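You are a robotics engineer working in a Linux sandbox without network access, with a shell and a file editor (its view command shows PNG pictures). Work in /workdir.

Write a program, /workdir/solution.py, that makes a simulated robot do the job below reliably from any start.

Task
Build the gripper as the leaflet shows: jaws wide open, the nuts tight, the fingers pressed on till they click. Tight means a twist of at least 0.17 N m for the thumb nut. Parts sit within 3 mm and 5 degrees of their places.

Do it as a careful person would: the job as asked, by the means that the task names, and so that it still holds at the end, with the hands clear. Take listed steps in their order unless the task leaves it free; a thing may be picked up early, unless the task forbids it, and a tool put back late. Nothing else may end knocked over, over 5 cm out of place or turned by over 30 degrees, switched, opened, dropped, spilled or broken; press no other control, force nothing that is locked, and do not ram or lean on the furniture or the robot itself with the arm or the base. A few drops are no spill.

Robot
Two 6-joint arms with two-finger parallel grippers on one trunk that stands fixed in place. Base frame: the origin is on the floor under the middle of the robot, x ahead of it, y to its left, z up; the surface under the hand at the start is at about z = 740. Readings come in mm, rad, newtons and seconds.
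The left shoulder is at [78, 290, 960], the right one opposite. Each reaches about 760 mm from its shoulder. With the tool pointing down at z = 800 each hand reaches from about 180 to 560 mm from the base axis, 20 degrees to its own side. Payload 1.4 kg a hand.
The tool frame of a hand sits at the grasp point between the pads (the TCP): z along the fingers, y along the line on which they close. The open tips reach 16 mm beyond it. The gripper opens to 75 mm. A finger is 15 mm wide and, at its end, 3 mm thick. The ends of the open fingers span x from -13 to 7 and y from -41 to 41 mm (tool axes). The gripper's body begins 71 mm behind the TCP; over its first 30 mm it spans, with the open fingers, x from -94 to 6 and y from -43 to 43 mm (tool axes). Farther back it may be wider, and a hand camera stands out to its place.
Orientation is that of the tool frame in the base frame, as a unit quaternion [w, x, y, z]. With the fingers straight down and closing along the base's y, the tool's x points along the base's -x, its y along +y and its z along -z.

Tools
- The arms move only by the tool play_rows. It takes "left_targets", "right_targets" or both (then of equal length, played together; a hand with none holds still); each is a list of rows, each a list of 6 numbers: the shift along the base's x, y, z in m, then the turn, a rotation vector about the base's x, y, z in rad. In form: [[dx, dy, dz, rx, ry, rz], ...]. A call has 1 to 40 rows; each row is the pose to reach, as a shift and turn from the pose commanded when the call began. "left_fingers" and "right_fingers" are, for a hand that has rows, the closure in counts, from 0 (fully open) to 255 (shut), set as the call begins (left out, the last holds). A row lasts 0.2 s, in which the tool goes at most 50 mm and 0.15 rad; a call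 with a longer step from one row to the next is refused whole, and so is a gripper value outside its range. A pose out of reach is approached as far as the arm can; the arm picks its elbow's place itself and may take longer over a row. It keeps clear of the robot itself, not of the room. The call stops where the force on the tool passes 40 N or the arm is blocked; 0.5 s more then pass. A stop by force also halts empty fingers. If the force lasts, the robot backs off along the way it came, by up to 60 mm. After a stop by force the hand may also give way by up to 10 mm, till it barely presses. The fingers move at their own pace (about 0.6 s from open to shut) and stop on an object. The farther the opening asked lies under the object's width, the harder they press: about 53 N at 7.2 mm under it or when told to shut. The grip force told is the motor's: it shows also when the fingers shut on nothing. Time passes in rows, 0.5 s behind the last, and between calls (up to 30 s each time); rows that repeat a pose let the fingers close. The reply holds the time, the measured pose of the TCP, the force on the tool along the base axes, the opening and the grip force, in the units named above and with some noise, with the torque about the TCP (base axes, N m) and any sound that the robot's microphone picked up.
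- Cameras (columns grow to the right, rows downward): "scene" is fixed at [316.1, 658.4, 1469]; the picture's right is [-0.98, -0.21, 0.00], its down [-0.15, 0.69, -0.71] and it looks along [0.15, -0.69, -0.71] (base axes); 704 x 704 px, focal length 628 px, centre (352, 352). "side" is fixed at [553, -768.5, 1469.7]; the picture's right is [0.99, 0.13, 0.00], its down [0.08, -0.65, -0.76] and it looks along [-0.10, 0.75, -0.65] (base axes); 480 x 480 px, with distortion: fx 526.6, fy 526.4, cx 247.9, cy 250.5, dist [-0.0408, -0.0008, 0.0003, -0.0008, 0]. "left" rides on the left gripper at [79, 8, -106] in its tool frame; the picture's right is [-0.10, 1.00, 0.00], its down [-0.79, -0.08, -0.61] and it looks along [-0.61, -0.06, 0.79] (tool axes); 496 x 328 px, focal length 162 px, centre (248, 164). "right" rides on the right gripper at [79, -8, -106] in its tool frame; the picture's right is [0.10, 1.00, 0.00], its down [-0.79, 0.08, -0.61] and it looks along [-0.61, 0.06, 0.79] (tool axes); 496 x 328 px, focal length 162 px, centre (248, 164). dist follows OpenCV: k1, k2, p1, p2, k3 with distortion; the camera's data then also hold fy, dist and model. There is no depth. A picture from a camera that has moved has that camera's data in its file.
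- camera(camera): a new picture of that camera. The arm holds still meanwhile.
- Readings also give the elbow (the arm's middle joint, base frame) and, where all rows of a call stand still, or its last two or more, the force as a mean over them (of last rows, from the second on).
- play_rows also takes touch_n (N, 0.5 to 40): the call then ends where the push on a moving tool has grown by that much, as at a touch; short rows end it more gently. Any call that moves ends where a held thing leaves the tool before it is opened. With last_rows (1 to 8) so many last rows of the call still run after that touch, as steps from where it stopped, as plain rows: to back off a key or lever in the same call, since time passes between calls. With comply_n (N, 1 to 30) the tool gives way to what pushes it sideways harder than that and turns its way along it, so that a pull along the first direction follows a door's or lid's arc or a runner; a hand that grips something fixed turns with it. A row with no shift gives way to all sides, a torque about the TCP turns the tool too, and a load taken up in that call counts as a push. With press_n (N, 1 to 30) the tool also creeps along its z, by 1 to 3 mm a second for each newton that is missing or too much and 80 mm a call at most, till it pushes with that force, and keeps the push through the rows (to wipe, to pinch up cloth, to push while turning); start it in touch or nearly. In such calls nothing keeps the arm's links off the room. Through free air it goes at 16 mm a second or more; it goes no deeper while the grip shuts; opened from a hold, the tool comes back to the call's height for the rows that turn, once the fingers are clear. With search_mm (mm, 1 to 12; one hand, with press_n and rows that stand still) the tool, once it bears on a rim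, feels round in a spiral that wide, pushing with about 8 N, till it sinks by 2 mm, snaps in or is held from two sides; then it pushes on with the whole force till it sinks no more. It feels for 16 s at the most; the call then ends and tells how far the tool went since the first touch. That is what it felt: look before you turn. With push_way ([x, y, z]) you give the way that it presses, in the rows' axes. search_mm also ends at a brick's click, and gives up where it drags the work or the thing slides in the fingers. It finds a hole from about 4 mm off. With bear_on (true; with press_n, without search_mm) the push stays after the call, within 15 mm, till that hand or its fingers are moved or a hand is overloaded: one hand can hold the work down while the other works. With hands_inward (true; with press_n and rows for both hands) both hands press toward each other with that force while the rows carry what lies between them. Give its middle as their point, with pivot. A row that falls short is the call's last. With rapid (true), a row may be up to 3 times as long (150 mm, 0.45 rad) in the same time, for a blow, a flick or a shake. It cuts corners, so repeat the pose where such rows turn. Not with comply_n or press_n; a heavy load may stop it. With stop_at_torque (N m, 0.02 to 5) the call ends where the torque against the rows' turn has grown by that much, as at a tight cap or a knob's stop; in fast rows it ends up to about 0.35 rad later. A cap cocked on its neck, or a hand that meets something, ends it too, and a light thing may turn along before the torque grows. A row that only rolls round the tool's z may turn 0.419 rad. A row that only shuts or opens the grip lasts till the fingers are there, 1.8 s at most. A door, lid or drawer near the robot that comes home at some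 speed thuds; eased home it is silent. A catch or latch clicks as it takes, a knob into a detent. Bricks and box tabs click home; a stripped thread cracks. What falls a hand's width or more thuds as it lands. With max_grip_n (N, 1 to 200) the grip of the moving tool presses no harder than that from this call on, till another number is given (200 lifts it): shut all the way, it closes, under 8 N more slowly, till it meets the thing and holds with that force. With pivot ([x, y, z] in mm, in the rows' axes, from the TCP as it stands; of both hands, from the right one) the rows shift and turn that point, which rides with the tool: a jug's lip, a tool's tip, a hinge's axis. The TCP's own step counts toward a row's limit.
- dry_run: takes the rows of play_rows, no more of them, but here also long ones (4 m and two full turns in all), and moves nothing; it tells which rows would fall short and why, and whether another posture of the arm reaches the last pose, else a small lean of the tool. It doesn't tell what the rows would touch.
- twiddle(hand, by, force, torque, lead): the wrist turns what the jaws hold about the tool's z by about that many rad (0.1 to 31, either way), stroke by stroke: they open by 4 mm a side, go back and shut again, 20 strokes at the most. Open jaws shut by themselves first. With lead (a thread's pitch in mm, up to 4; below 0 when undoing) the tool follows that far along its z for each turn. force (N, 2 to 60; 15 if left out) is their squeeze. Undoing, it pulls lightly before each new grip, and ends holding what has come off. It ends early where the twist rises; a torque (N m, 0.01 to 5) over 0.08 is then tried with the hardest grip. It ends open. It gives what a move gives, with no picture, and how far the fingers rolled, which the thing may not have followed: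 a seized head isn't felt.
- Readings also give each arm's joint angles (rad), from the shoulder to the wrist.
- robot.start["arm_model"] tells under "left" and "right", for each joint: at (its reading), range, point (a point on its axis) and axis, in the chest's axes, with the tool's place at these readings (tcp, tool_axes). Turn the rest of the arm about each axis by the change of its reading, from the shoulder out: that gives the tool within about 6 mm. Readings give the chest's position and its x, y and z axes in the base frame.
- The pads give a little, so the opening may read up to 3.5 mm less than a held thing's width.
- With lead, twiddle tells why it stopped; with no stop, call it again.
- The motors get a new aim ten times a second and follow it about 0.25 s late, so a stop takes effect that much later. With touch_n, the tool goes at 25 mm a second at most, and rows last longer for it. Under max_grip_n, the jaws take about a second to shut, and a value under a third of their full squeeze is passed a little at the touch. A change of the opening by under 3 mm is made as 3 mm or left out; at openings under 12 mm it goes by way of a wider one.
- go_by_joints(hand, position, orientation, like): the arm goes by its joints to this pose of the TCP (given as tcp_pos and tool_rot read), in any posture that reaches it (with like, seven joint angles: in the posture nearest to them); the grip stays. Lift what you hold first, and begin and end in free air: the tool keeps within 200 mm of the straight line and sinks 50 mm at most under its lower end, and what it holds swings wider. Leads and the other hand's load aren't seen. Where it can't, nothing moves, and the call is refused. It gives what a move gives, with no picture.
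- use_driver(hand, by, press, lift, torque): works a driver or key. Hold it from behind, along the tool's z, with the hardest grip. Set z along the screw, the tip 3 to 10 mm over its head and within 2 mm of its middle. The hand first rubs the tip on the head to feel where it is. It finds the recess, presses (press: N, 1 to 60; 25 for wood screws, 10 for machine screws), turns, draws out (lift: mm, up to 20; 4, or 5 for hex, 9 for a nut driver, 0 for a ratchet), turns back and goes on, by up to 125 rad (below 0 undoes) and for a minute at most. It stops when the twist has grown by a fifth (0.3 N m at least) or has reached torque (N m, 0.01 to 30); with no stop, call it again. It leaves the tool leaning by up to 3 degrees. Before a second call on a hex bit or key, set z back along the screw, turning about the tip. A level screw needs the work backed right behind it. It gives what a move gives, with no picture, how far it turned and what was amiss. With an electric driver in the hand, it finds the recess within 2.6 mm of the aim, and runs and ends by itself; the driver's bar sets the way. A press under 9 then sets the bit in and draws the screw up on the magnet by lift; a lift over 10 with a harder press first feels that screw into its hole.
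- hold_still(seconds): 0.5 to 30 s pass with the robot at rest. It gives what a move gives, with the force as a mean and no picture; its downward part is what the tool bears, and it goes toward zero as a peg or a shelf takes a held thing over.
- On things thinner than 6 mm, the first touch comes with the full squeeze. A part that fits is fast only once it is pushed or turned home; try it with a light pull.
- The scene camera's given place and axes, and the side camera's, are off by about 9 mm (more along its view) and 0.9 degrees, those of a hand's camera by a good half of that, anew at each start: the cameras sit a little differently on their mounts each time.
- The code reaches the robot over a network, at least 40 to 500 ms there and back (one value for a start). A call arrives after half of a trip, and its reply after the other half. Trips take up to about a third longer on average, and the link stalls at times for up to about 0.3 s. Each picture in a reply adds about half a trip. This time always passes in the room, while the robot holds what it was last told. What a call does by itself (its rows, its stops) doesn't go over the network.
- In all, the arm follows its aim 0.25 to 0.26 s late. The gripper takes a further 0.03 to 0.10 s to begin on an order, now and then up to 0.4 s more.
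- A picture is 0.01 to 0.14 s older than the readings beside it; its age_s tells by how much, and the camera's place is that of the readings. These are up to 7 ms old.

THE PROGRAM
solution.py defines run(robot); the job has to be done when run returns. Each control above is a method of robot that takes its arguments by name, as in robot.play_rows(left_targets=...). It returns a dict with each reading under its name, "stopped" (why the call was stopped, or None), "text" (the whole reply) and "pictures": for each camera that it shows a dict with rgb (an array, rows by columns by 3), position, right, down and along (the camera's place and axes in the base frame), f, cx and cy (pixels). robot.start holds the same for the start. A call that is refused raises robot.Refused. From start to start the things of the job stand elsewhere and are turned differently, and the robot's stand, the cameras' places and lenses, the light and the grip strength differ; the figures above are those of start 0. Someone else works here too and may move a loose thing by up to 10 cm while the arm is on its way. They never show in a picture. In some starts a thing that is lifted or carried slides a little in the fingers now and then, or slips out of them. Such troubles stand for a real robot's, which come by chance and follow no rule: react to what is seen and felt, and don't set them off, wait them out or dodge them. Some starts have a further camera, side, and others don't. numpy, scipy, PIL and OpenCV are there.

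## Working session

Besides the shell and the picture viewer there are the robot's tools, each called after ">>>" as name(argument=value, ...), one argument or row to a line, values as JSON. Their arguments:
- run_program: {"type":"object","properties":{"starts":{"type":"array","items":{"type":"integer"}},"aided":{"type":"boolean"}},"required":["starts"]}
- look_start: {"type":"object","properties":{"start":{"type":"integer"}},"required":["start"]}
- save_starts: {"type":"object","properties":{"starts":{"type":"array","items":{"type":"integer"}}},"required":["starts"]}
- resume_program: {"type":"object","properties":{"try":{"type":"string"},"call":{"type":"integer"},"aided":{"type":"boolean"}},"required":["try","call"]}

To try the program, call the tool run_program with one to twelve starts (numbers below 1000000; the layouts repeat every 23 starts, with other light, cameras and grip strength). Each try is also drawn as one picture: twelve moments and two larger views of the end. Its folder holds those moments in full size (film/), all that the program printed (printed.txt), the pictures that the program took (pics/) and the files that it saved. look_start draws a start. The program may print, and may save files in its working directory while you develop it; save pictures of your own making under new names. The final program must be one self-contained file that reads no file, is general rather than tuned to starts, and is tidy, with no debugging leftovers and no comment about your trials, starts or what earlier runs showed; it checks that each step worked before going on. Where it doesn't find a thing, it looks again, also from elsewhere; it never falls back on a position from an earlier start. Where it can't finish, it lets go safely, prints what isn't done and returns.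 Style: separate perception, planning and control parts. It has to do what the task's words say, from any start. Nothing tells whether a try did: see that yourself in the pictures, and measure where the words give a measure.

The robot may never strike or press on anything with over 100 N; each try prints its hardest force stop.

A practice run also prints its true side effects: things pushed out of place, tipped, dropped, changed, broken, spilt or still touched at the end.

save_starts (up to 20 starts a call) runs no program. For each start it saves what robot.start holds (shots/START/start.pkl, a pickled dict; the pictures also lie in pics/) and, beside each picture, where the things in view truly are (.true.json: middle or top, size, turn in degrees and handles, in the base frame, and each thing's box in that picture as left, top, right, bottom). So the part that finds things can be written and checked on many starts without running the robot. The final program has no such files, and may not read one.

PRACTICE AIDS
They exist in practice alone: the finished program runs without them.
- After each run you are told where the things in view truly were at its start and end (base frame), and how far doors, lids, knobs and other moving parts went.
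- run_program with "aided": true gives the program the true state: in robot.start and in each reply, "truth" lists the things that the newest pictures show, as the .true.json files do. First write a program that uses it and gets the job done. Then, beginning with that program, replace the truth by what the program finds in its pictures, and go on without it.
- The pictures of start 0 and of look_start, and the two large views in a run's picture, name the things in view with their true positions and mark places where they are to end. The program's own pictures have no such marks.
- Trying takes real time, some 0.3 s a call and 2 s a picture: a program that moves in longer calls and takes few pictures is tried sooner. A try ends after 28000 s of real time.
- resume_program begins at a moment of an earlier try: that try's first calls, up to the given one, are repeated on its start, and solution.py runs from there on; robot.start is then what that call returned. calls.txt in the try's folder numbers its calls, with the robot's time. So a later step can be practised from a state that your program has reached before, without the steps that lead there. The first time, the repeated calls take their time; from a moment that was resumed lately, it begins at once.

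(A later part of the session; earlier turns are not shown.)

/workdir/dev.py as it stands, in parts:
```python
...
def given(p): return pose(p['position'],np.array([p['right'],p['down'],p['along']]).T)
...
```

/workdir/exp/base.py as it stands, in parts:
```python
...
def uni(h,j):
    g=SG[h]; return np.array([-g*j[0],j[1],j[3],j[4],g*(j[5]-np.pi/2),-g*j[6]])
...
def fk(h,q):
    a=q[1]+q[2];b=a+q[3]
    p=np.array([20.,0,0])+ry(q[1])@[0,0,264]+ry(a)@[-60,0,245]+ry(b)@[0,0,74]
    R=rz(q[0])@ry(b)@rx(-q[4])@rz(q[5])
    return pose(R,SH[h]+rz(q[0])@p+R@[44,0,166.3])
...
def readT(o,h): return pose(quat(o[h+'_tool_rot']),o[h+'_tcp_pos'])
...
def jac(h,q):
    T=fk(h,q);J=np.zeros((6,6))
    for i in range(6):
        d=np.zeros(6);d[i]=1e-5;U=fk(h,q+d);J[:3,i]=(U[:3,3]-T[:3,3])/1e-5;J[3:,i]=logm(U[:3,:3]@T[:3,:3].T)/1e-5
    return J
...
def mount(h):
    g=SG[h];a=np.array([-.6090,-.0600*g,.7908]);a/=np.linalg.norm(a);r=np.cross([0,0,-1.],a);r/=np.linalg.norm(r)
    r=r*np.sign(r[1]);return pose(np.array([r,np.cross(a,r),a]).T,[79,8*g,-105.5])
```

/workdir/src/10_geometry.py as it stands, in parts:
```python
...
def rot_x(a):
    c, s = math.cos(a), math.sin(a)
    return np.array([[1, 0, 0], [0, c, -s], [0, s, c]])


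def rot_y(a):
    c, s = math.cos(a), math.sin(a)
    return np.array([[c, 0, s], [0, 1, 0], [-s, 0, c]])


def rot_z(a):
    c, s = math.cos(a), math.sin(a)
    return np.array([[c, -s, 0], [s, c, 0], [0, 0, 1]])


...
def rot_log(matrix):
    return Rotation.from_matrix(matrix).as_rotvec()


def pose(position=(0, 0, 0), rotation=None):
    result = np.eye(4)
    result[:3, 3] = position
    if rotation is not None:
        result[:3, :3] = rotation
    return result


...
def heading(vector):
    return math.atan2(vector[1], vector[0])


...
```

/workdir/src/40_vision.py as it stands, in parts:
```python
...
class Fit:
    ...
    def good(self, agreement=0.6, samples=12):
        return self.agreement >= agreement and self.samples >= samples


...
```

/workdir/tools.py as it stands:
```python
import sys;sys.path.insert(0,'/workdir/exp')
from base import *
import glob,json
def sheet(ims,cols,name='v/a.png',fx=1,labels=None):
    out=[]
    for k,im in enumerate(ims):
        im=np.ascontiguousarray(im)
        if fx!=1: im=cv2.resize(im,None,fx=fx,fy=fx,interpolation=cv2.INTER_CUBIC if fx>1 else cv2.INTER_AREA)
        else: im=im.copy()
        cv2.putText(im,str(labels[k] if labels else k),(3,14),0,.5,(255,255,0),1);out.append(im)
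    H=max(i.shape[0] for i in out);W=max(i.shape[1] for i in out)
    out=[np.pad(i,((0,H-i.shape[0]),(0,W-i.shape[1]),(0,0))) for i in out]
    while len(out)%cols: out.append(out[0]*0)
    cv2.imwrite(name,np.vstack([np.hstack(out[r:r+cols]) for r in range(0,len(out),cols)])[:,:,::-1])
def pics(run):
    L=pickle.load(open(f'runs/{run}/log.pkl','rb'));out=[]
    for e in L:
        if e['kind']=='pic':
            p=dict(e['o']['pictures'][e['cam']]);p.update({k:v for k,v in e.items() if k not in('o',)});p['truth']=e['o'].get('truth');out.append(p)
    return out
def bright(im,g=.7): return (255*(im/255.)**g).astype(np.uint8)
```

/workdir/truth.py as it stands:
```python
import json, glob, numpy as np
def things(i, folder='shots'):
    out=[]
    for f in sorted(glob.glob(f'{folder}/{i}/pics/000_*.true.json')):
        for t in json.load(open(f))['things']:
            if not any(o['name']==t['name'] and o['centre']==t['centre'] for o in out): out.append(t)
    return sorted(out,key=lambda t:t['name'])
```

```bash
cd /workdir; cat exp/base.py; cat exp/e3.py; cat t15.py t11.py; cat t18.py
```

```text
import numpy as np, pickle, cv2, time
from scipy.spatial.transform import Rotation as Rot
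np.set_printoptions(precision=3,suppress=True,linewidth=200)
def rx(a): c,s=np.cos(a),np.sin(a); return np.array([[1,0,0],[0,c,-s],[0,s,c]])
def ry(a): c,s=np.cos(a),np.sin(a); return np.array([[c,0,s],[0,1,0],[-s,0,c]])
def rz(a): c,s=np.cos(a),np.sin(a); return np.array([[c,-s,0],[s,c,0],[0,0,1]])
def quat(q): return Rot.from_quat([q[1],q[2],q[3],q[0]]).as_matrix()
def toquat(R): q=Rot.from_matrix(R).as_quat(); return [float(q[3]),float(q[0]),float(q[1]),float(q[2])]
def logm(R): return Rot.from_matrix(R).as_rotvec()
def expm(w): return Rot.from_rotvec(w).as_matrix()
def pose(R,p):
    T=np.eye(4);T[:3,:3]=R;T[:3,3]=p;return T
def inv(T): return pose(T[:3,:3].T,-T[:3,:3].T@T[:3,3])
SH={'left':np.array([60.,300,960]),'right':np.array([60.,-300,960])}
SG={'left':1,'right':-1}
def uni(h,j):
    g=SG[h]; return np.array([-g*j[0],j[1],j[3],j[4],g*(j[5]-np.pi/2),-g*j[6]])
def raw(h,q):
    g=SG[h]; return [float(v) for v in (-g*q[0],q[1],0,q[2],q[3],g*q[4]+np.pi/2,-g*q[5])]
def fk(h,q):
    a=q[1]+q[2];b=a+q[3]
    p=np.array([20.,0,0])+ry(q[1])@[0,0,264]+ry(a)@[-60,0,245]+ry(b)@[0,0,74]
    R=rz(q[0])@ry(b)@rx(-q[4])@rz(q[5])
    return pose(R,SH[h]+rz(q[0])@p+R@[44,0,166.3])
LO=np.array([-2.5,-1.53,.035,-1.535,-1.53,-2.059]);HI=np.array([2.5,2.05,3.05,1.535,1.53,2.059])
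def ik(h,T):
    R=T[:3,:3];W=T[:3,3]-R@[44,0,166.3]-SH[h]
    yaw=np.arctan2(W[1],W[0]);M=rz(-yaw)@R
    s=np.arcsin(np.clip(M[1,2],-1,1));b=np.arctan2(M[0,2],M[2,2])%(2*np.pi)
    N=rx(s)@ry(-b)@M;rho=np.arctan2(N[1,0],N[0,0])
    r=np.hypot(W[0],W[1])-20-74*np.sin(b);z=W[2]-74*np.cos(b)
    L=np.hypot(245,60);c=(r*r+z*z-264**2-L*L)/(2*264*L)
    if abs(c)>1: return None
    e=np.arccos(c);q2=np.arctan2(r,z)-np.arctan2(L*np.sin(e),264+L*np.cos(e));q3=e+np.arctan2(60,245)
    return np.array([yaw,q2,q3,b-q2-q3,s,rho])
DOWN=np.diag([-1.,1,-1])
def tool(h,p,tilt=0,roll=0,side=0):
    d=np.array(p,float)-SH[h];az=np.arctan2(d[1],d[0])
    return pose(rz(az)@rx(np.radians(side))@ry(-np.radians(tilt))@DOWN@rz(np.radians(roll)),p)
def readT(o,h): return pose(quat(o[h+'_tool_rot']),o[h+'_tcp_pos'])
class Rig:
    def __init__(s,robot):
        s.r=robot;s.o=robot.start;s.log=[];s.cmd={h:readT(s.o,h) for h in SH};s.rec('start',s.o)
    def rec(s,k,o,**kw):
        s.log.append(dict(kind=k,o=o,last=s.o,cmd={h:s.cmd[h].copy() for h in SH},wall=time.time(),**kw))
    def jump(s,h,T):
        s.o=s.r.go_by_joints(hand=h,position=[float(v) for v in T[:3,3]],orientation=toquat(T[:3,:3]));s.cmd[h]=T.copy();s.rec('jump',s.o);return s.o
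    def path(s,h,Ts,fingers=None,**kw):
        C=s.cmd[h];rows=[[float(v) for v in np.r_[(T[:3,3]-C[:3,3])/1000,logm(T[:3,:3]@C[:3,:3].T)]] for T in Ts]
        a={h+'_targets':rows};a.update(kw)
        if fingers is not None: a[h+'_fingers']=int(fingers)
        s.o=s.r.play_rows(**a);s.cmd[h]=Ts[-1].copy();s.rec('rows',s.o,hand=h,kw=kw,fingers=fingers)
        if s.o['stopped']: print('STOP',s.o['stopped'])
        for k in s.o:
            if 'reach' in k: print(k,s.o[k])
        return s.o
    def line(s,h,T,step=40,hold=1,**kw):
        C=s.cmd[h];d=T[:3,3]-C[:3,3];w=logm(T[:3,:3]@C[:3,:3].T)
        n=int(max(np.linalg.norm(d)/step,np.linalg.norm(w)/.12))+1
        return s.path(h,[pose(expm(w*k/n)@C[:3,:3],C[:3,3]+d*k/n) for k in range(1,n+1)]+[T]*hold,**kw)
    def jline(s,h,T,hold=1,**kw):
        a=ik(h,s.cmd[h]);b=ik(h,T);n=int(np.abs(b-a).sum()/.1)+2
        n=min(n,38)
        return s.path(h,[fk(h,a+(b-a)*k/n) for k in range(1,n+1)]+[T]*hold,**kw)
    def pic(s,c,**kw):
        o=s.r.camera(camera=c);s.rec('pic',o,cam=c,**kw);return o['pictures'][c]
    def q(s,h): return uni(h,s.o[h+'_joint angles'])
    def save(s): pickle.dump(s.log,open('log.pkl','wb'))
def jac(h,q):
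    T=fk(h,q);J=np.zeros((6,6))
    for i in range(6):
        d=np.zeros(6);d[i]=1e-5;U=fk(h,q+d);J[:3,i]=(U[:3,3]-T[:3,3])/1e-5;J[3:,i]=logm(U[:3,:3]@T[:3,:3].T)/1e-5
    return J
def camT(p): return pose(np.array([p['right'],p['down'],p['along']]).T,p['position'])
def mount(h):
    g=SG[h];a=np.array([-.6090,-.0600*g,.7908]);a/=np.linalg.norm(a);r=np.cross([0,0,-1.],a);r/=np.linalg.norm(r)
    r=r*np.sign(r[1]);return pose(np.array([r,np.cross(a,r),a]).T,[79,8*g,-105.5])
def run(robot):
    g=Rig(robot);rng=np.random.default_rng(1);h='left'
    B=np.array([6,25,-13,-13,11,12])/1000
    for pi,T in enumerate([tool(h,[420,150,900],0,0),tool(h,[560,200,900],25,40)]):
        g.jline(h,T,hold=2);q0=ik(h,T)
        for rep in range(8):
            for name in ('d1','d2','d3','d4','r4','r8'):
                q=q0+rng.uniform(-.008,.008,6)
                alt=lambda a:[q+B*x*(-1)**i for i,x in enumerate(a)]
                if name=='d1': L=alt(np.linspace(2.2,.4,10))+[q]
                if name=='d2': L=alt([1.5]*4+[1.3,1.1,.9,.5])+[q]
                if name=='d3': L=[x for x in alt(np.linspace(1.8,.5,8)) for _ in(0,1)]+[q]
                if name=='d4': L=alt(np.linspace(3,.6,16))+[q]
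                if name=='r4': L=[q+B+.025*np.sign(B)]*2+[q+(B+.025*np.sign(B))*(1-s)-B*s for s in(.33,.66,.9,1,1)]
                if name=='r8': L=[q+B+.025*np.sign(B)]*2+[q+(B+.025*np.sign(B))*(1-s)-B*s for s in np.linspace(.3,1,8)]
                Ts=[fk(h,x) for x in L];big=np.linalg.norm(np.diff([T[:3,3] for T in [g.cmd[h]]+Ts],axis=0),axis=1).max()>48
                g.path(h,Ts,**({'rapid':True} if big else {}));g.log[-1].update(name=name,q=q,pi=pi)
                g.path(h,[g.cmd[h]]);g.log[-1].update(name=name+'+',q=q,pi=pi)
    for tilt,roll in ((0,0),(10,0),(0,80)):
        P=np.array([330,480,800.])
        g.line(h,tool(h,P+[0,0,100],tilt,roll),fingers=255)
        g.line(h,tool(h,P,tilt,roll))
        for z in list(range(780,700,-5))+list(range(710,790,10)):
            P[2]=z;g.line(h,tool(h,P,tilt,roll),hold=2);g.log[-1].update(name='press',tilt=tilt,roll=roll)
            if g.o['stopped']: break
        g.cmd[h]=readT(g.o,h) if g.o['stopped'] else g.cmd[h]
    g.save()
from dev import *
import time
from truth import things
NAME={'guide wheel':'wheel','pinion':'pinion','toothed rack':'rack','keeper strip':'keeper','thumb nut':'nut','gripper finger':'finger','finger pad':'pad'}
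out={}
for i in map(int,sys.argv[1:]):
    s=pickle.load(open(f'shots/{i}/start.pkl','rb'));p=s['pictures']['scene'];pic=Picture(p,given(p));t0=time.time()
    f=find_palm(pic,[(PALM,np.eye(4))]);t1=time.time();tr=things(i)
    tp=[t for t in tr if t['name']=='gripper palm'][0];e=f.pose[:2,3]-tp['centre'][:2]
    F=find_parts(pic,[(PALM,f.pose)] if f.good() else [],COUNTS)
    msg=[];C=[apply(x.pose,SHAPES[k].middle) for k,_,x in F];used=set()
    for t in tr:
        if t['name'] in NAME:
            m=[j for j,(k,_,x) in enumerate(F) if k==NAME[t['name']] and norm(C[j][:2]-t['centre'][:2])<30]
            if not m: msg.append('miss '+NAME[t['name']]+str(pic.project(np.array(t['centre'])).astype(int)))
            used|=set(m)
    for j,(k,r,x) in enumerate(F):
        if j not in used and k!='nut': msg.append(f'extra {k}{pic.project(C[j]).astype(int)}')
        if r>(k=='finger'): msg.append(f'rest {k}{r}')
    print(i,'palm %.2f'%f.agreement,e.round(),'nuts',sum(k=='nut' for k,_,_ in F),'min ag %.2f'%min(x.agreement for _,_,x in F),msg,'t %.1f %.1f'%(t1-t0,time.time()-t1))
    pickle.dump((f,F),open(f'v/det{i}.pkl','wb'))
from dev import *
import base
from models0 import hide
def mount_fit(p,h,w):
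    C=base.mount(h);pic=Picture(p,C)
    A=np.eye(6);A[:3,3:]=np.cross(np.eye(3),C[:3,3]);A[:3,:3]=C[:3,:3];cov=A@spread((3,3,6),.35)@A.T
    B=hand_bodies(base.SG[h],w)
    f=fit_pose(pic,B,np.eye(4),cov,reaches=(3,))
    fs=[fit_pose(pic,B,pose(C[:3,2]*d),cov,search=16,reaches=(8,5,3)) for d in(-12,-6,0,6,12)]
    f=max(fs,key=lambda f:f.agreement);f=fit_pose(pic,B,f.pose,cov,reaches=(3,3))
    return inverse(f.pose)@C,f.agreement
out={}
for r in ('005_start12','005_start5'):
    Q=pics(r)
    for h in('left','right'):
        Ms=[mount_fit(p,h,p['last'][h+'_grip_width']) for p in Q if p['cam']==h and p['name']=='fingers' and p['last'][h+'_grip_width']>10]
        for M,a in Ms: print(r,h,untwist(inverse(base.mount(h))@M)*[1,1,1,57,57,57],round(a,2), apply(inverse(M),(0,0,12)))
        M=Ms[0][0];D=[]
        for p in Q:
            if p['cam']!=h: continue
            T=base.readT(p['last'],h);pic=Picture(p,T@M);hide(pic)
            for t in p['truth']:
                if t['name']=='gripper palm':
                    P=pose(t['centre'][:2]+[740],rot_z(t['yaw']*DEG))
                    if norm(P[:3,3]-pic.camera[:3,3])>330 or not pic.usable(pic.project(P[:3,3]),0): continue
                    fs=[fit_pose(pic,[(PALM,np.eye(4))],P@pose((0,0,dz),rot_z(a*DEG)),spread(15,3),search=25,reaches=(8,6,4,3,2)) for dz in(-10,0,10) for a in(-3,0,3)]
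                    f=max(fs,key=lambda f:f.agreement)
                    if f.good(.75,100):
                        true=P@inverse(f.pose)@T
                        q=base.uni(h,p['last'][h+'_joint angles']);qt=base.ik(h,true)
                        D.append(dict(q=q,rel=inverse(f.pose)@pic.camera,cov=f.covariance,P=P,qc=base.ik(h,p['cmd'][h]),name=p['name'],M=M))
                        print('  ',p['name'][:8],round(f.agreement,2),q.round(2),'dq',((qt-q)*1000).round(0),'dp',(true-T)[:3,3].round(1),'fr',((D[-1]['qc']-q)*1000).round(0))
        out[r,h]=D
pickle.dump(out,open('v/cal.pkl','wb'))
from dev import *
for r in ('005_start12','005_start5'):
  for h in('left','right'):
    Q=[p for p in pics(r) if p['cam']==h]
    print(r,h,'grip',[np.median(p['rgb'][290:320,220:280].reshape(-1,3),0).astype(int).tolist() for p in Q[::4]])
    print('   mean',[int(p['rgb'].mean()) for p in Q[::4]],'top',[np.median(p['rgb'][:100].reshape(-1,3),0).astype(int).tolist() for p in Q[::4]])
```

View /workdir/v/leaflet.png

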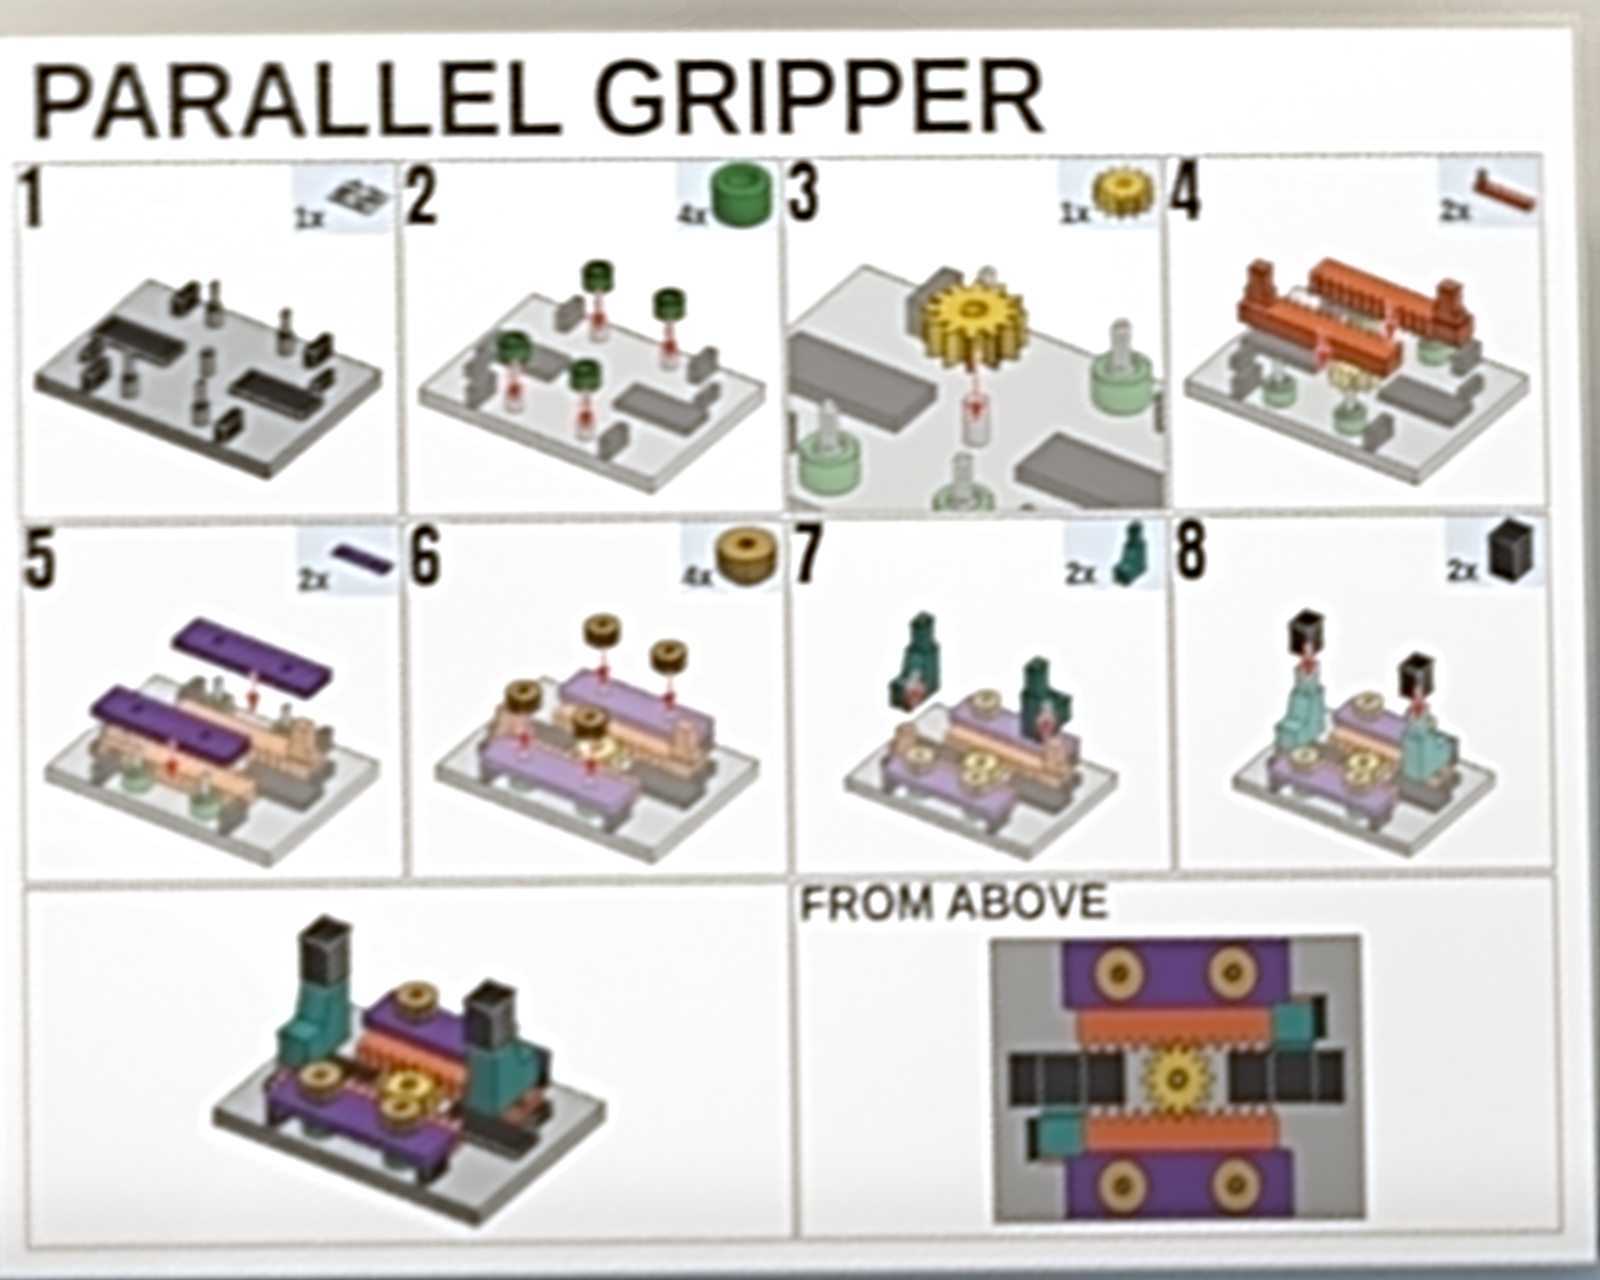

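View /workdir/start0/pics/000_scene.png

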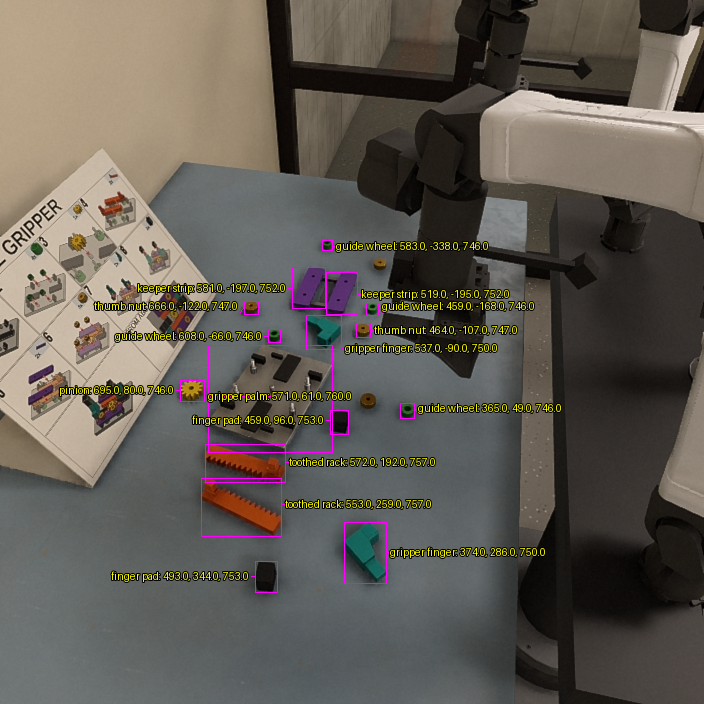

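```bash
cd /workdir; cat > t19.py <<'E'
from dev import *
from truth import things
for i in range(0,23,4):
    s=pickle.load(open(f'shots/{i}/start.pkl','rb'))
    print(i,s['chest position'],[t['centre'][2] for t in things(i) if t['name']=='guide wheel'],s['left_tcp_pos'],s['right_tcp_pos'])
print(things(0)[0]);print([ (t['name'],t['size']) for t in things(0)])
COL={'guide wheel':(0,200,0),'pinion':(255,255,0),'toothed rack':(255,120,0),'keeper strip':(160,60,220),'thumb nut':(200,160,60),'gripper finger':(0,200,200),'finger pad':(20,20,20),'gripper palm':(200,200,200)}
ims=[]
for i in range(23):
    im=np.full((240,400,3),110,np.uint8);f=lambda p:(int(200-p[1]/3),int(300-p[0]/3))
    for g in(1,-1):
        for r in(491,618,675): cv2.circle(im,f((60,300*g)),int(r/3),(140,140,170),1)
    for t in things(i):
        c=np.array(t['centre'][:2]);a,b=np.array(t['size'][:2])/2;R=rot_z(t.get('yaw',0)*DEG)[:2,:2]
        cv2.fillConvexPoly(im,np.array([f(c+R@v) for v in((a,b),(-a,b),(-a,-b),(a,-b))]),COL.get(t['name'],(255,255,255)))
    try:
        p,F=pickle.load(open(f'v/det{i}.pkl','rb'));tp=[t for t in things(i) if t['name']=='gripper palm'][0]
        for k,_,x in F:
            if k=='nut': cv2.circle(im,f(x.pose[:2,3]-(p.pose[:2,3]-tp['centre'][:2])*p.good()),4,(255,200,200),1)
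    except Exception as e: pass
    ims.append(im)
sheet(ims,4)
E
python3 t19.py
```

```text
0 [0.1, 0.1, 959.9] [746.0, 746.0, 746.0, 746.0] [301.1, 145.9, 992.0] [261.6, -466.4, 953.2]
4 [0.0, -0.1, 959.8] [746.0, 746.0, 746.0, 746.0] [291.7, 165.6, 1027.2] [303.4, -135.7, 993.4]
8 [-0.0, 0.0, 959.8] [746.0, 746.0, 746.0, 746.0] [315.0, 114.1, 956.2] [303.1, -135.4, 1001.3]
12 [-0.2, 0.1, 959.9] [746.0, 746.0, 746.0, 746.0] [271.0, 454.9, 955.4] [304.8, -129.7, 1005.8]
16 [-0.0, -0.1, 960.1] [746.0, 746.0, 746.0, 746.0] [306.3, 249.4, 988.6] [290.8, -417.5, 954.6]
20 [0.2, -0.1, 960.0] [746.0, 746.0, 746.0, 746.0] [261.3, 79.5, 989.0] [333.4, -209.9, 982.7]
{'name': 'finger pad', 'centre': [493.0, 344.0, 753.0], 'size': [20.0, 24.0, 27.0], 'yaw': -174.0, 'tilt': 0, 'foot_top_z': [740.0, 767.0], 'box': [322, 154, 336, 167]}
[('finger pad', [20.0, 24.0, 27.0]), ('finger pad', [20.0, 24.0, 27.0]), ('gripper finger', [20.0, 42.0, 61.0]), ('gripper finger', [20.0, 42.0, 61.0]), ('gripper palm', [176.0, 124.0, 40.0]), ('guide wheel', [20.0, 20.0, 12.0]), ('guide wheel', [20.0, 20.0, 12.0]), ('guide wheel', [20.0, 20.0, 12.0]), ('guide wheel', [20.0, 20.0, 12.0]), ('keeper strip', [108.0, 31.0, 6.0]), ('keeper strip', [108.0, 31.0, 6.0]), ('pinion', [35.0, 35.0, 12.0]), ('thumb nut', [24.0, 24.0, 14.0]), ('thumb nut', [24.0, 24.0, 14.0]), ('toothed rack', [112.0, 24.0, 35.0]), ('toothed rack', [112.0, 24.0, 35.0])]
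```

View /workdir/v/a.png

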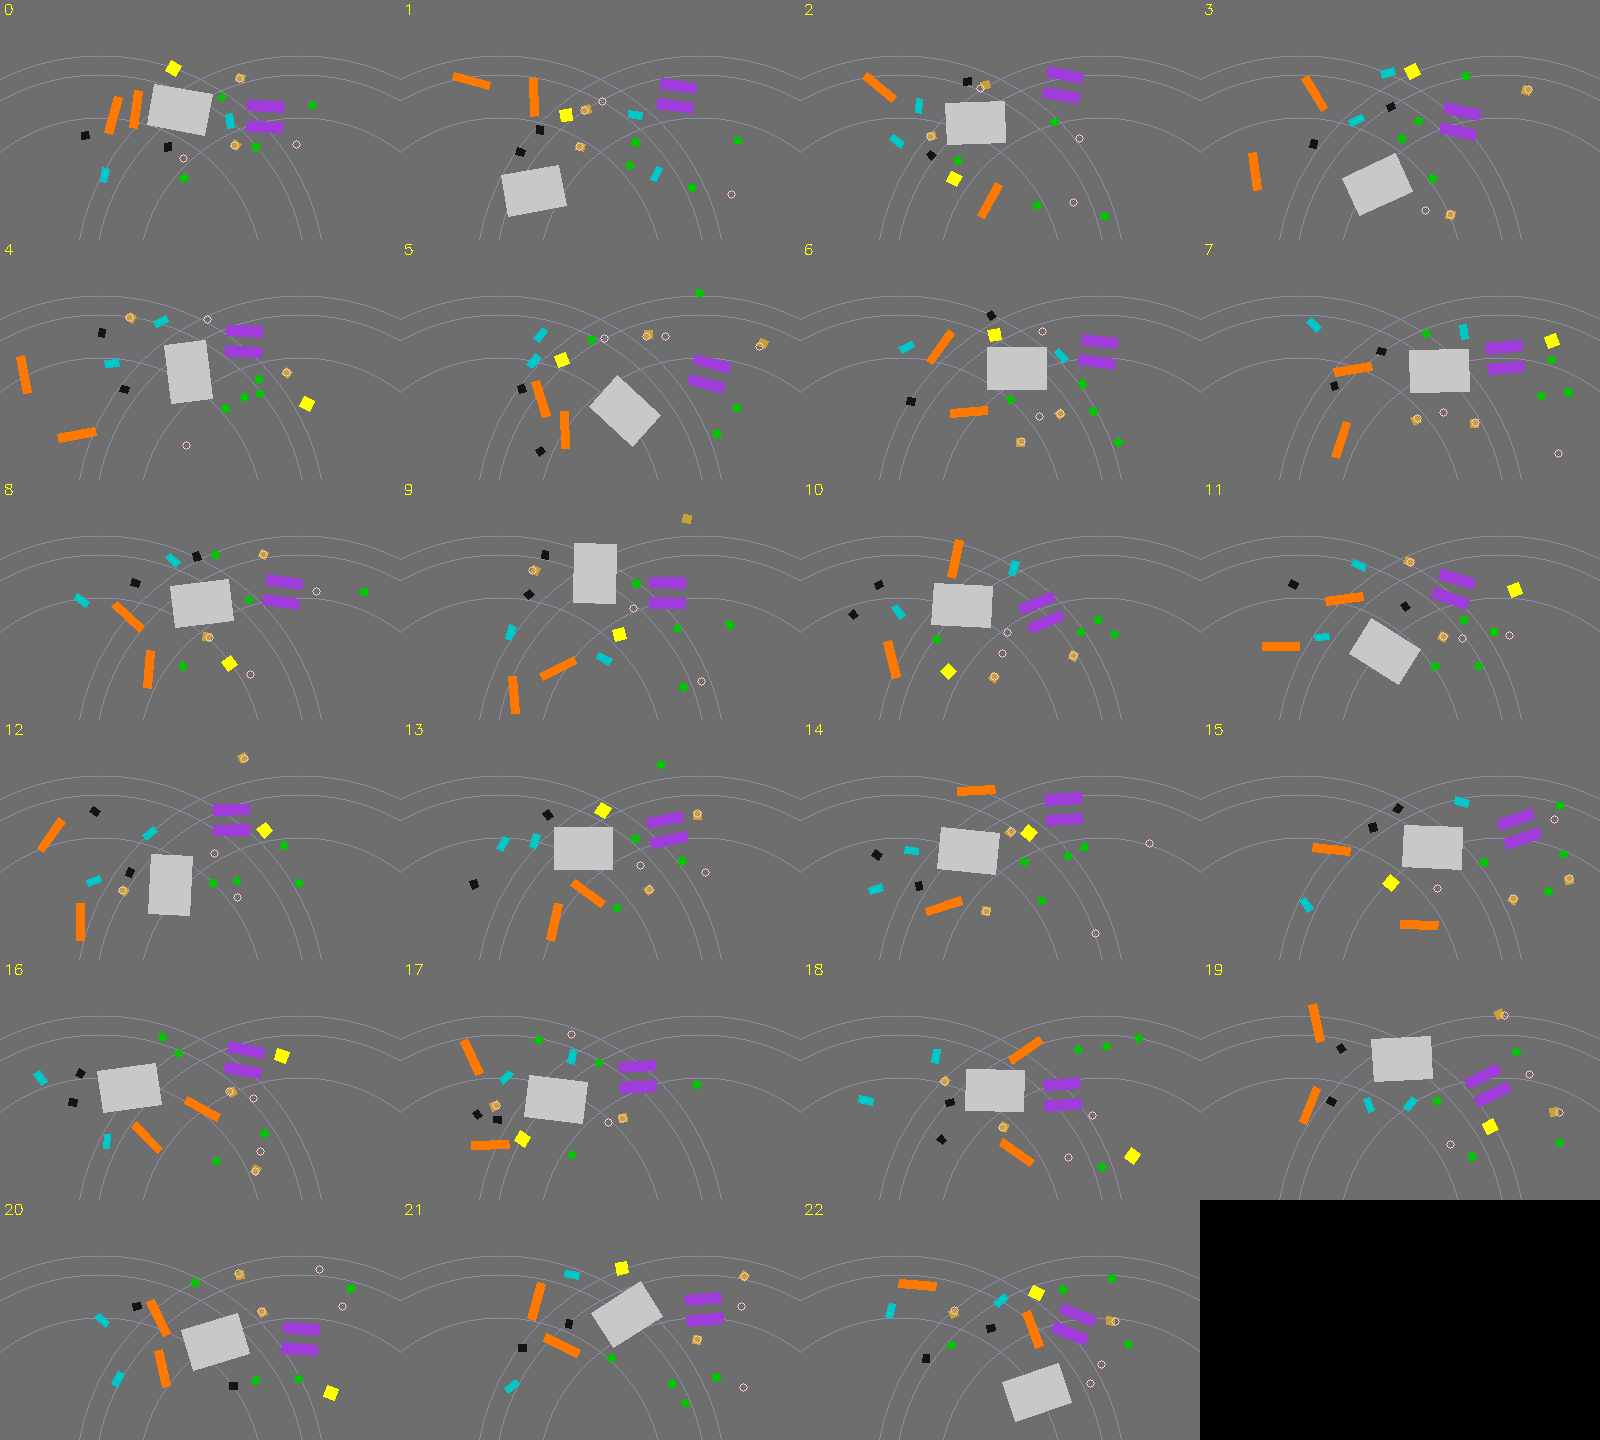

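```bash
cd /workdir; cat > src/35_kinematics.py <<'E'
# ======================================================================================
# Kinematics of one arm. `side` is 1 for the left arm and -1 for the right one.
# ======================================================================================

SIDES = {"left": 1, "right": -1}
UPPER_ARM, FOREARM, ELBOW_OFFSET, WRIST = 264.0, 245.0, 60.0, 74.0
TOOL_OFFSET = np.array([44.0, 0.0, 166.3])
JOINT_LOW = np.array([-2.5, -1.53, 0.035, -1.535, -1.53, -2.059])
JOINT_HIGH = np.array([2.5, 2.05, 3.05, 1.535, 1.53, 2.059])
TOOL_DOWN = np.diag([-1.0, 1.0, -1.0])


def shoulder(side):
    return np.array([60.0, 300.0 * side, 960.0])


def forward(side, joints):
    """The tool's pose at six joint angles."""
    swing, lift, elbow, pitch, yaw, roll = joints
    wrist = ((20, 0, 0) + rot_y(lift) @ (0, 0, UPPER_ARM) + rot_y(lift + elbow) @ (-ELBOW_OFFSET, 0, FOREARM)
             + rot_y(lift + elbow + pitch) @ (0, 0, WRIST))
    axes = rot_z(swing) @ rot_y(lift + elbow + pitch) @ rot_x(-yaw) @ rot_z(roll)
    return pose(shoulder(side) + rot_z(swing) @ wrist + axes @ TOOL_OFFSET, axes)


def backward(side, tools):
    """The joint angles for a tool pose or an array of them; not a number where the arm is too short."""
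    axes = tools[..., :3, :3]
    wrist = tools[..., :3, 3] - axes @ TOOL_OFFSET - shoulder(side)
    swing = np.arctan2(wrist[..., 1], wrist[..., 0])
    c, s = np.cos(swing)[..., None], np.sin(swing)[..., None]
    ahead, across = c * axes[..., 0, :] + s * axes[..., 1, :], c * axes[..., 1, :] - s * axes[..., 0, :]
    yaw, roll = np.arcsin(np.clip(across[..., 2], -1, 1)), np.arctan2(across[..., 0], across[..., 1])
    slope = np.arctan2(ahead[..., 2], axes[..., 2, 2]) % (2 * math.pi)
    out = np.hypot(wrist[..., 0], wrist[..., 1]) - 20 - WRIST * np.sin(slope)
    up = wrist[..., 2] - WRIST * np.cos(slope)
    forearm = math.hypot(FOREARM, ELBOW_OFFSET)
    cosine = (out ** 2 + up ** 2 - UPPER_ARM ** 2 - forearm ** 2) / (2 * UPPER_ARM * forearm)
    bend = np.arccos(np.where(np.abs(cosine) <= 1, cosine, np.nan))
    lift = np.arctan2(out, up) - np.arctan2(forearm * np.sin(bend), UPPER_ARM + forearm * np.cos(bend))
    elbow = bend + math.atan2(ELBOW_OFFSET, FOREARM)
    return np.stack([swing, lift, elbow, slope - lift - elbow, yaw, roll], -1)


def leeway(joints):
    """How far the joints are from their nearest limit, the stretched elbow included; negative if out of reach."""
    room = np.minimum(joints - np.maximum(JOINT_LOW, (-9, -9, 0.3, -9, -9, -9)), JOINT_HIGH - joints).min(-1)
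    return np.nan_to_num(room, nan=-1.0)


def displacement(start, end):
    """The shift and the turn, both in base axes, that lead from one pose to another."""
    return np.r_[end[:3, 3] - start[:3, 3], rot_log(end[:3, :3] @ start[:3, :3].T)]


def jacobian(side, joints):
    tool = forward(side, joints)
    return np.array([displacement(tool, forward(side, joints + step)) for step in 1e-4 * np.eye(6)]).T / 1e-4


def tool_at(side, position, tilt=0.0, roll=0.0, lean=0.0):
    """A tool pose that points down, tilted away from the shoulder, leant sideways and rolled about its own axis."""
    away = heading(np.asarray(position) - shoulder(side))
    return pose(position, rot_z(away) @ rot_x(lean) @ rot_y(-tilt) @ TOOL_DOWN @ rot_z(roll))


def camera_mount(side):
    """The nominal pose of a hand camera in its tool frame."""
    along = np.array([-0.609, -0.06 * side, 0.7908])
    right = np.array([-0.06 * side, 0.609, 0]) / math.hypot(0.06, 0.609)
    return pose((79, 8 * side, -105.5), np.array([right, np.cross(along, right), along]).T)


E
python3 - <<'E'
from dev import *
import base
rng=np.random.default_rng(0)
for h,s in SIDES.items():
    print(np.abs(camera_mount(s)-base.mount(h)).max())
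    q=np.array([-.5,.6,1.2,1.1,.3,.8]);T=forward(s,q);print(np.abs(T-base.fk(h,q)).max(),backward(s,T)-q,backward(s,np.array([T,T])).shape,np.abs(jacobian(s,q)-base.jac(h,q)).max())
for r in(300,350,400,440,470):
  for roll in(0,90):
    T=tool_at(1,(60+r,300,770),0,roll*DEG);q=backward(1,T);print(r,roll,q,np.linalg.solve(jacobian(1,q),[0,0,-1,0,0,0])*1000)
for r,t in((400,45),(450,45),(600,30),(670,45),(700,55),(730,65),(740,75)):
    T=tool_at(1,(60+r,300,760),t*DEG);q=backward(1,T);print(r,t,q,leeway(q))
E
```

```text
6.10410108087267e-05
0.0 [ 0.  0.  0. -0.  0.  0.] (2, 6) 0.01928496715208894
6.10410108087267e-05
0.0 [ 0.  0.  0. -0.  0.  0.] (2, 6) 0.01928496715208894
300 0 [0.    0.562 2.006 0.574 0.    0.   ] [ 0.     2.651  0.77  -3.42   0.    -0.   ]
300 90 [-0.146  0.449  2.201  0.492  0.     1.425] [ 0.     3.045  0.816 -3.861  0.     0.   ]
350 0 [0.    0.707 1.743 0.692 0.    0.   ] [ 0.     2.264  0.757 -3.021  0.    -0.   ]
350 90 [-0.125  0.586  1.962  0.593  0.     1.446] [ 0.     2.577  0.764 -3.34   0.     0.   ]
400 0 [0.    0.871 1.434 0.836 0.    0.   ] [ 0.     1.933  0.812 -2.745  0.    -0.   ]
400 90 [-0.11   0.733  1.695  0.714  0.     1.461] [-0.     2.206  0.76  -2.966  0.    -0.   ]
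440 0 [0.    1.032 1.124 0.986 0.    0.   ] [ 0.     1.655  0.977 -2.632  0.    -0.   ]
440 90 [-0.1    0.865  1.447  0.83   0.     1.471] [-0.     1.945  0.808 -2.753  0.    -0.   ]
470 0 [0.    1.199 0.794 1.148 0.    0.   ] [ 0.     1.304  1.435 -2.738  0.    -0.   ]
470 90 [-0.093  0.979  1.226  0.936  0.     1.477] [ 0.     1.746  0.906 -2.651 -0.     0.   ]
400 45 [ 0.     0.525  2.41  -0.579  0.     0.   ] 0.6395390386166264
450 45 [ 0.     0.629  2.184 -0.456  0.     0.   ] 0.8660952871993808
600 30 [0.    1.256 0.761 0.601 0.    0.   ] 0.4606821149370553
670 45 [0.    1.432 0.52  0.404 0.    0.   ] 0.2200523142517648
700 55 [0.    1.459 0.574 0.149 0.    0.   ] 0.2740706805470476
730 65 [ 0.     1.597  0.42  -0.01   0.     0.   ] 0.11998416419051333
740 75 [ 0.     1.588  0.592 -0.347  0.     0.   ] 0.2916909582688219
```

```bash
cd /workdir; python3 - <<'E'
from dev import *
import base
L=pickle.load(open('runs/005_start12/log.pkl','rb'))
e=[e for e in L if e['kind']=='rows'][3];o=e['o']
print({k:v for k,v in o.items() if k not in('truth','pictures')})
p=[e for e in L if e['kind']=='pic'][3]['o'];print(p.keys());print({k:v for k,v in list(p['pictures'].values())[0].items() if k!='rgb'})
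D=[]
for e in L:
    if e['kind']=='rows':
        h=e['hand'];o=e['o'];D.append(displacement(forward(SIDES[h],base.uni(h,o[h+'_joint angles'])),base.readT(o,h))*[1,1,1,1e3,1e3,1e3])
print(np.mean(D,0),np.std(D,0))
D=[]
for p in pics('005_start12'):
    h=p['cam']
    if h in SIDES: D.append(displacement(forward(SIDES[h],base.uni(h,p['last'][h+'_joint angles']))@camera_mount(SIDES[h]),given(p))*[1,1,1,1e3,1e3,1e3])
print(np.mean(D,0),np.std(D,0))
E
```

```text
{'stopped': None, 'text': "time_s: 23.5\nleft_tcp_pos: [464.1, 106.0, 806.6]\nleft_tool_rot: [-0.074, -0.162, 0.983, -0.037]\nleft_ft_force: [-3.6, 1.7, 0.5]\nleft_mean force: [-4.39, 1.1, 0.24]\nleft_ft_torque: [0.0, 0.01, 0.0]\nleft_grip_width: 75.1\nleft_finger_force: 0.1\nleft_joint angles: [0.339, 1.091, 0.0, 0.895, 1.25, 1.436, 0.658]\nleft_elbow: [300.1, 215.9, 1082.1]\nright_tcp_pos: [299.2, -399.6, 948.0]\nright_tool_rot: [-0.009, 0.2, 0.98, 0.003]\nright_ft_force: [2.0, -1.3, 0.1]\nright_mean force: [1.67, -0.24, 0.68]\nright_ft_torque: [-0.02, 0.02, -0.02]\nright_grip_width: 75.1\nright_finger_force: 0.0\nright_joint angles: [-0.396, 0.143, 0.0, 1.801, 1.215, 1.569, 0.007]\nright_elbow: [112.9, -322.1, 1221.1]\nleft joints allow a turn about the tool's z of: [2.793, -1.396]\nchest position: [-0.2, 0.1, 959.9]\nchest axes: [[1.0, 0.0, 0.0], [0.0, 1.0, 0.0], [0.0, 0.0, 1.0]]", 'time_s': 23.5, 'left_tcp_pos': [464.1, 106.0, 806.6], 'left_tool_rot': [-0.074, -0.162, 0.983, -0.037], 'left_ft_force': [-3.6, 1.7, 0.5], 'left_mean force': [-4.39, 1.1, 0.24], 'left_ft_torque': [0.0, 0.01, 0.0], 'left_grip_width': 75.1, 'left_finger_force': 0.1, 'left_joint angles': [0.339, 1.091, 0.0, 0.895, 1.25, 1.436, 0.658], 'left_elbow': [300.1, 215.9, 1082.1], 'right_tcp_pos': [299.2, -399.6, 948.0], 'right_tool_rot': [-0.009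, 0.2, 0.98, 0.003], 'right_ft_force': [2.0, -1.3, 0.1], 'right_mean force': [1.67, -0.24, 0.68], 'right_ft_torque': [-0.02, 0.02, -0.02], 'right_grip_width': 75.1, 'right_finger_force': 0.0, 'right_joint angles': [-0.396, 0.143, 0.0, 1.801, 1.215, 1.569, 0.007], 'right_elbow': [112.9, -322.1, 1221.1], "left joints allow a turn about the tool's z of": [2.793, -1.396], 'chest position': [-0.2, 0.1, 959.9], 'chest axes': [[1.0, 0.0, 0.0], [0.0, 1.0, 0.0], [0.0, 0.0, 1.0]]}
dict_keys(['stopped', 'text', 'taken', 'truth', 'pictures'])
{'position': array([387.9, 112.6, 899.4]), 'right': array([0.994, 0.055, 0.095]), 'down': array([-0.009, -0.822,  0.569]), 'along': array([ 0.109, -0.567, -0.817]), 'f': 162.1, 'cx': 248.0, 'cy': 164.0, 'age_s': 0.038}
[ 0.021 -0.019  0.099  0.059 -0.266 -0.177] [0.27  0.285 0.284 1.009 1.35  1.216]
[-0.034 -1.001  0.382 -0.326 -1.334 -1.193] [0.337 0.482 0.702 1.049 1.123 1.193]
```

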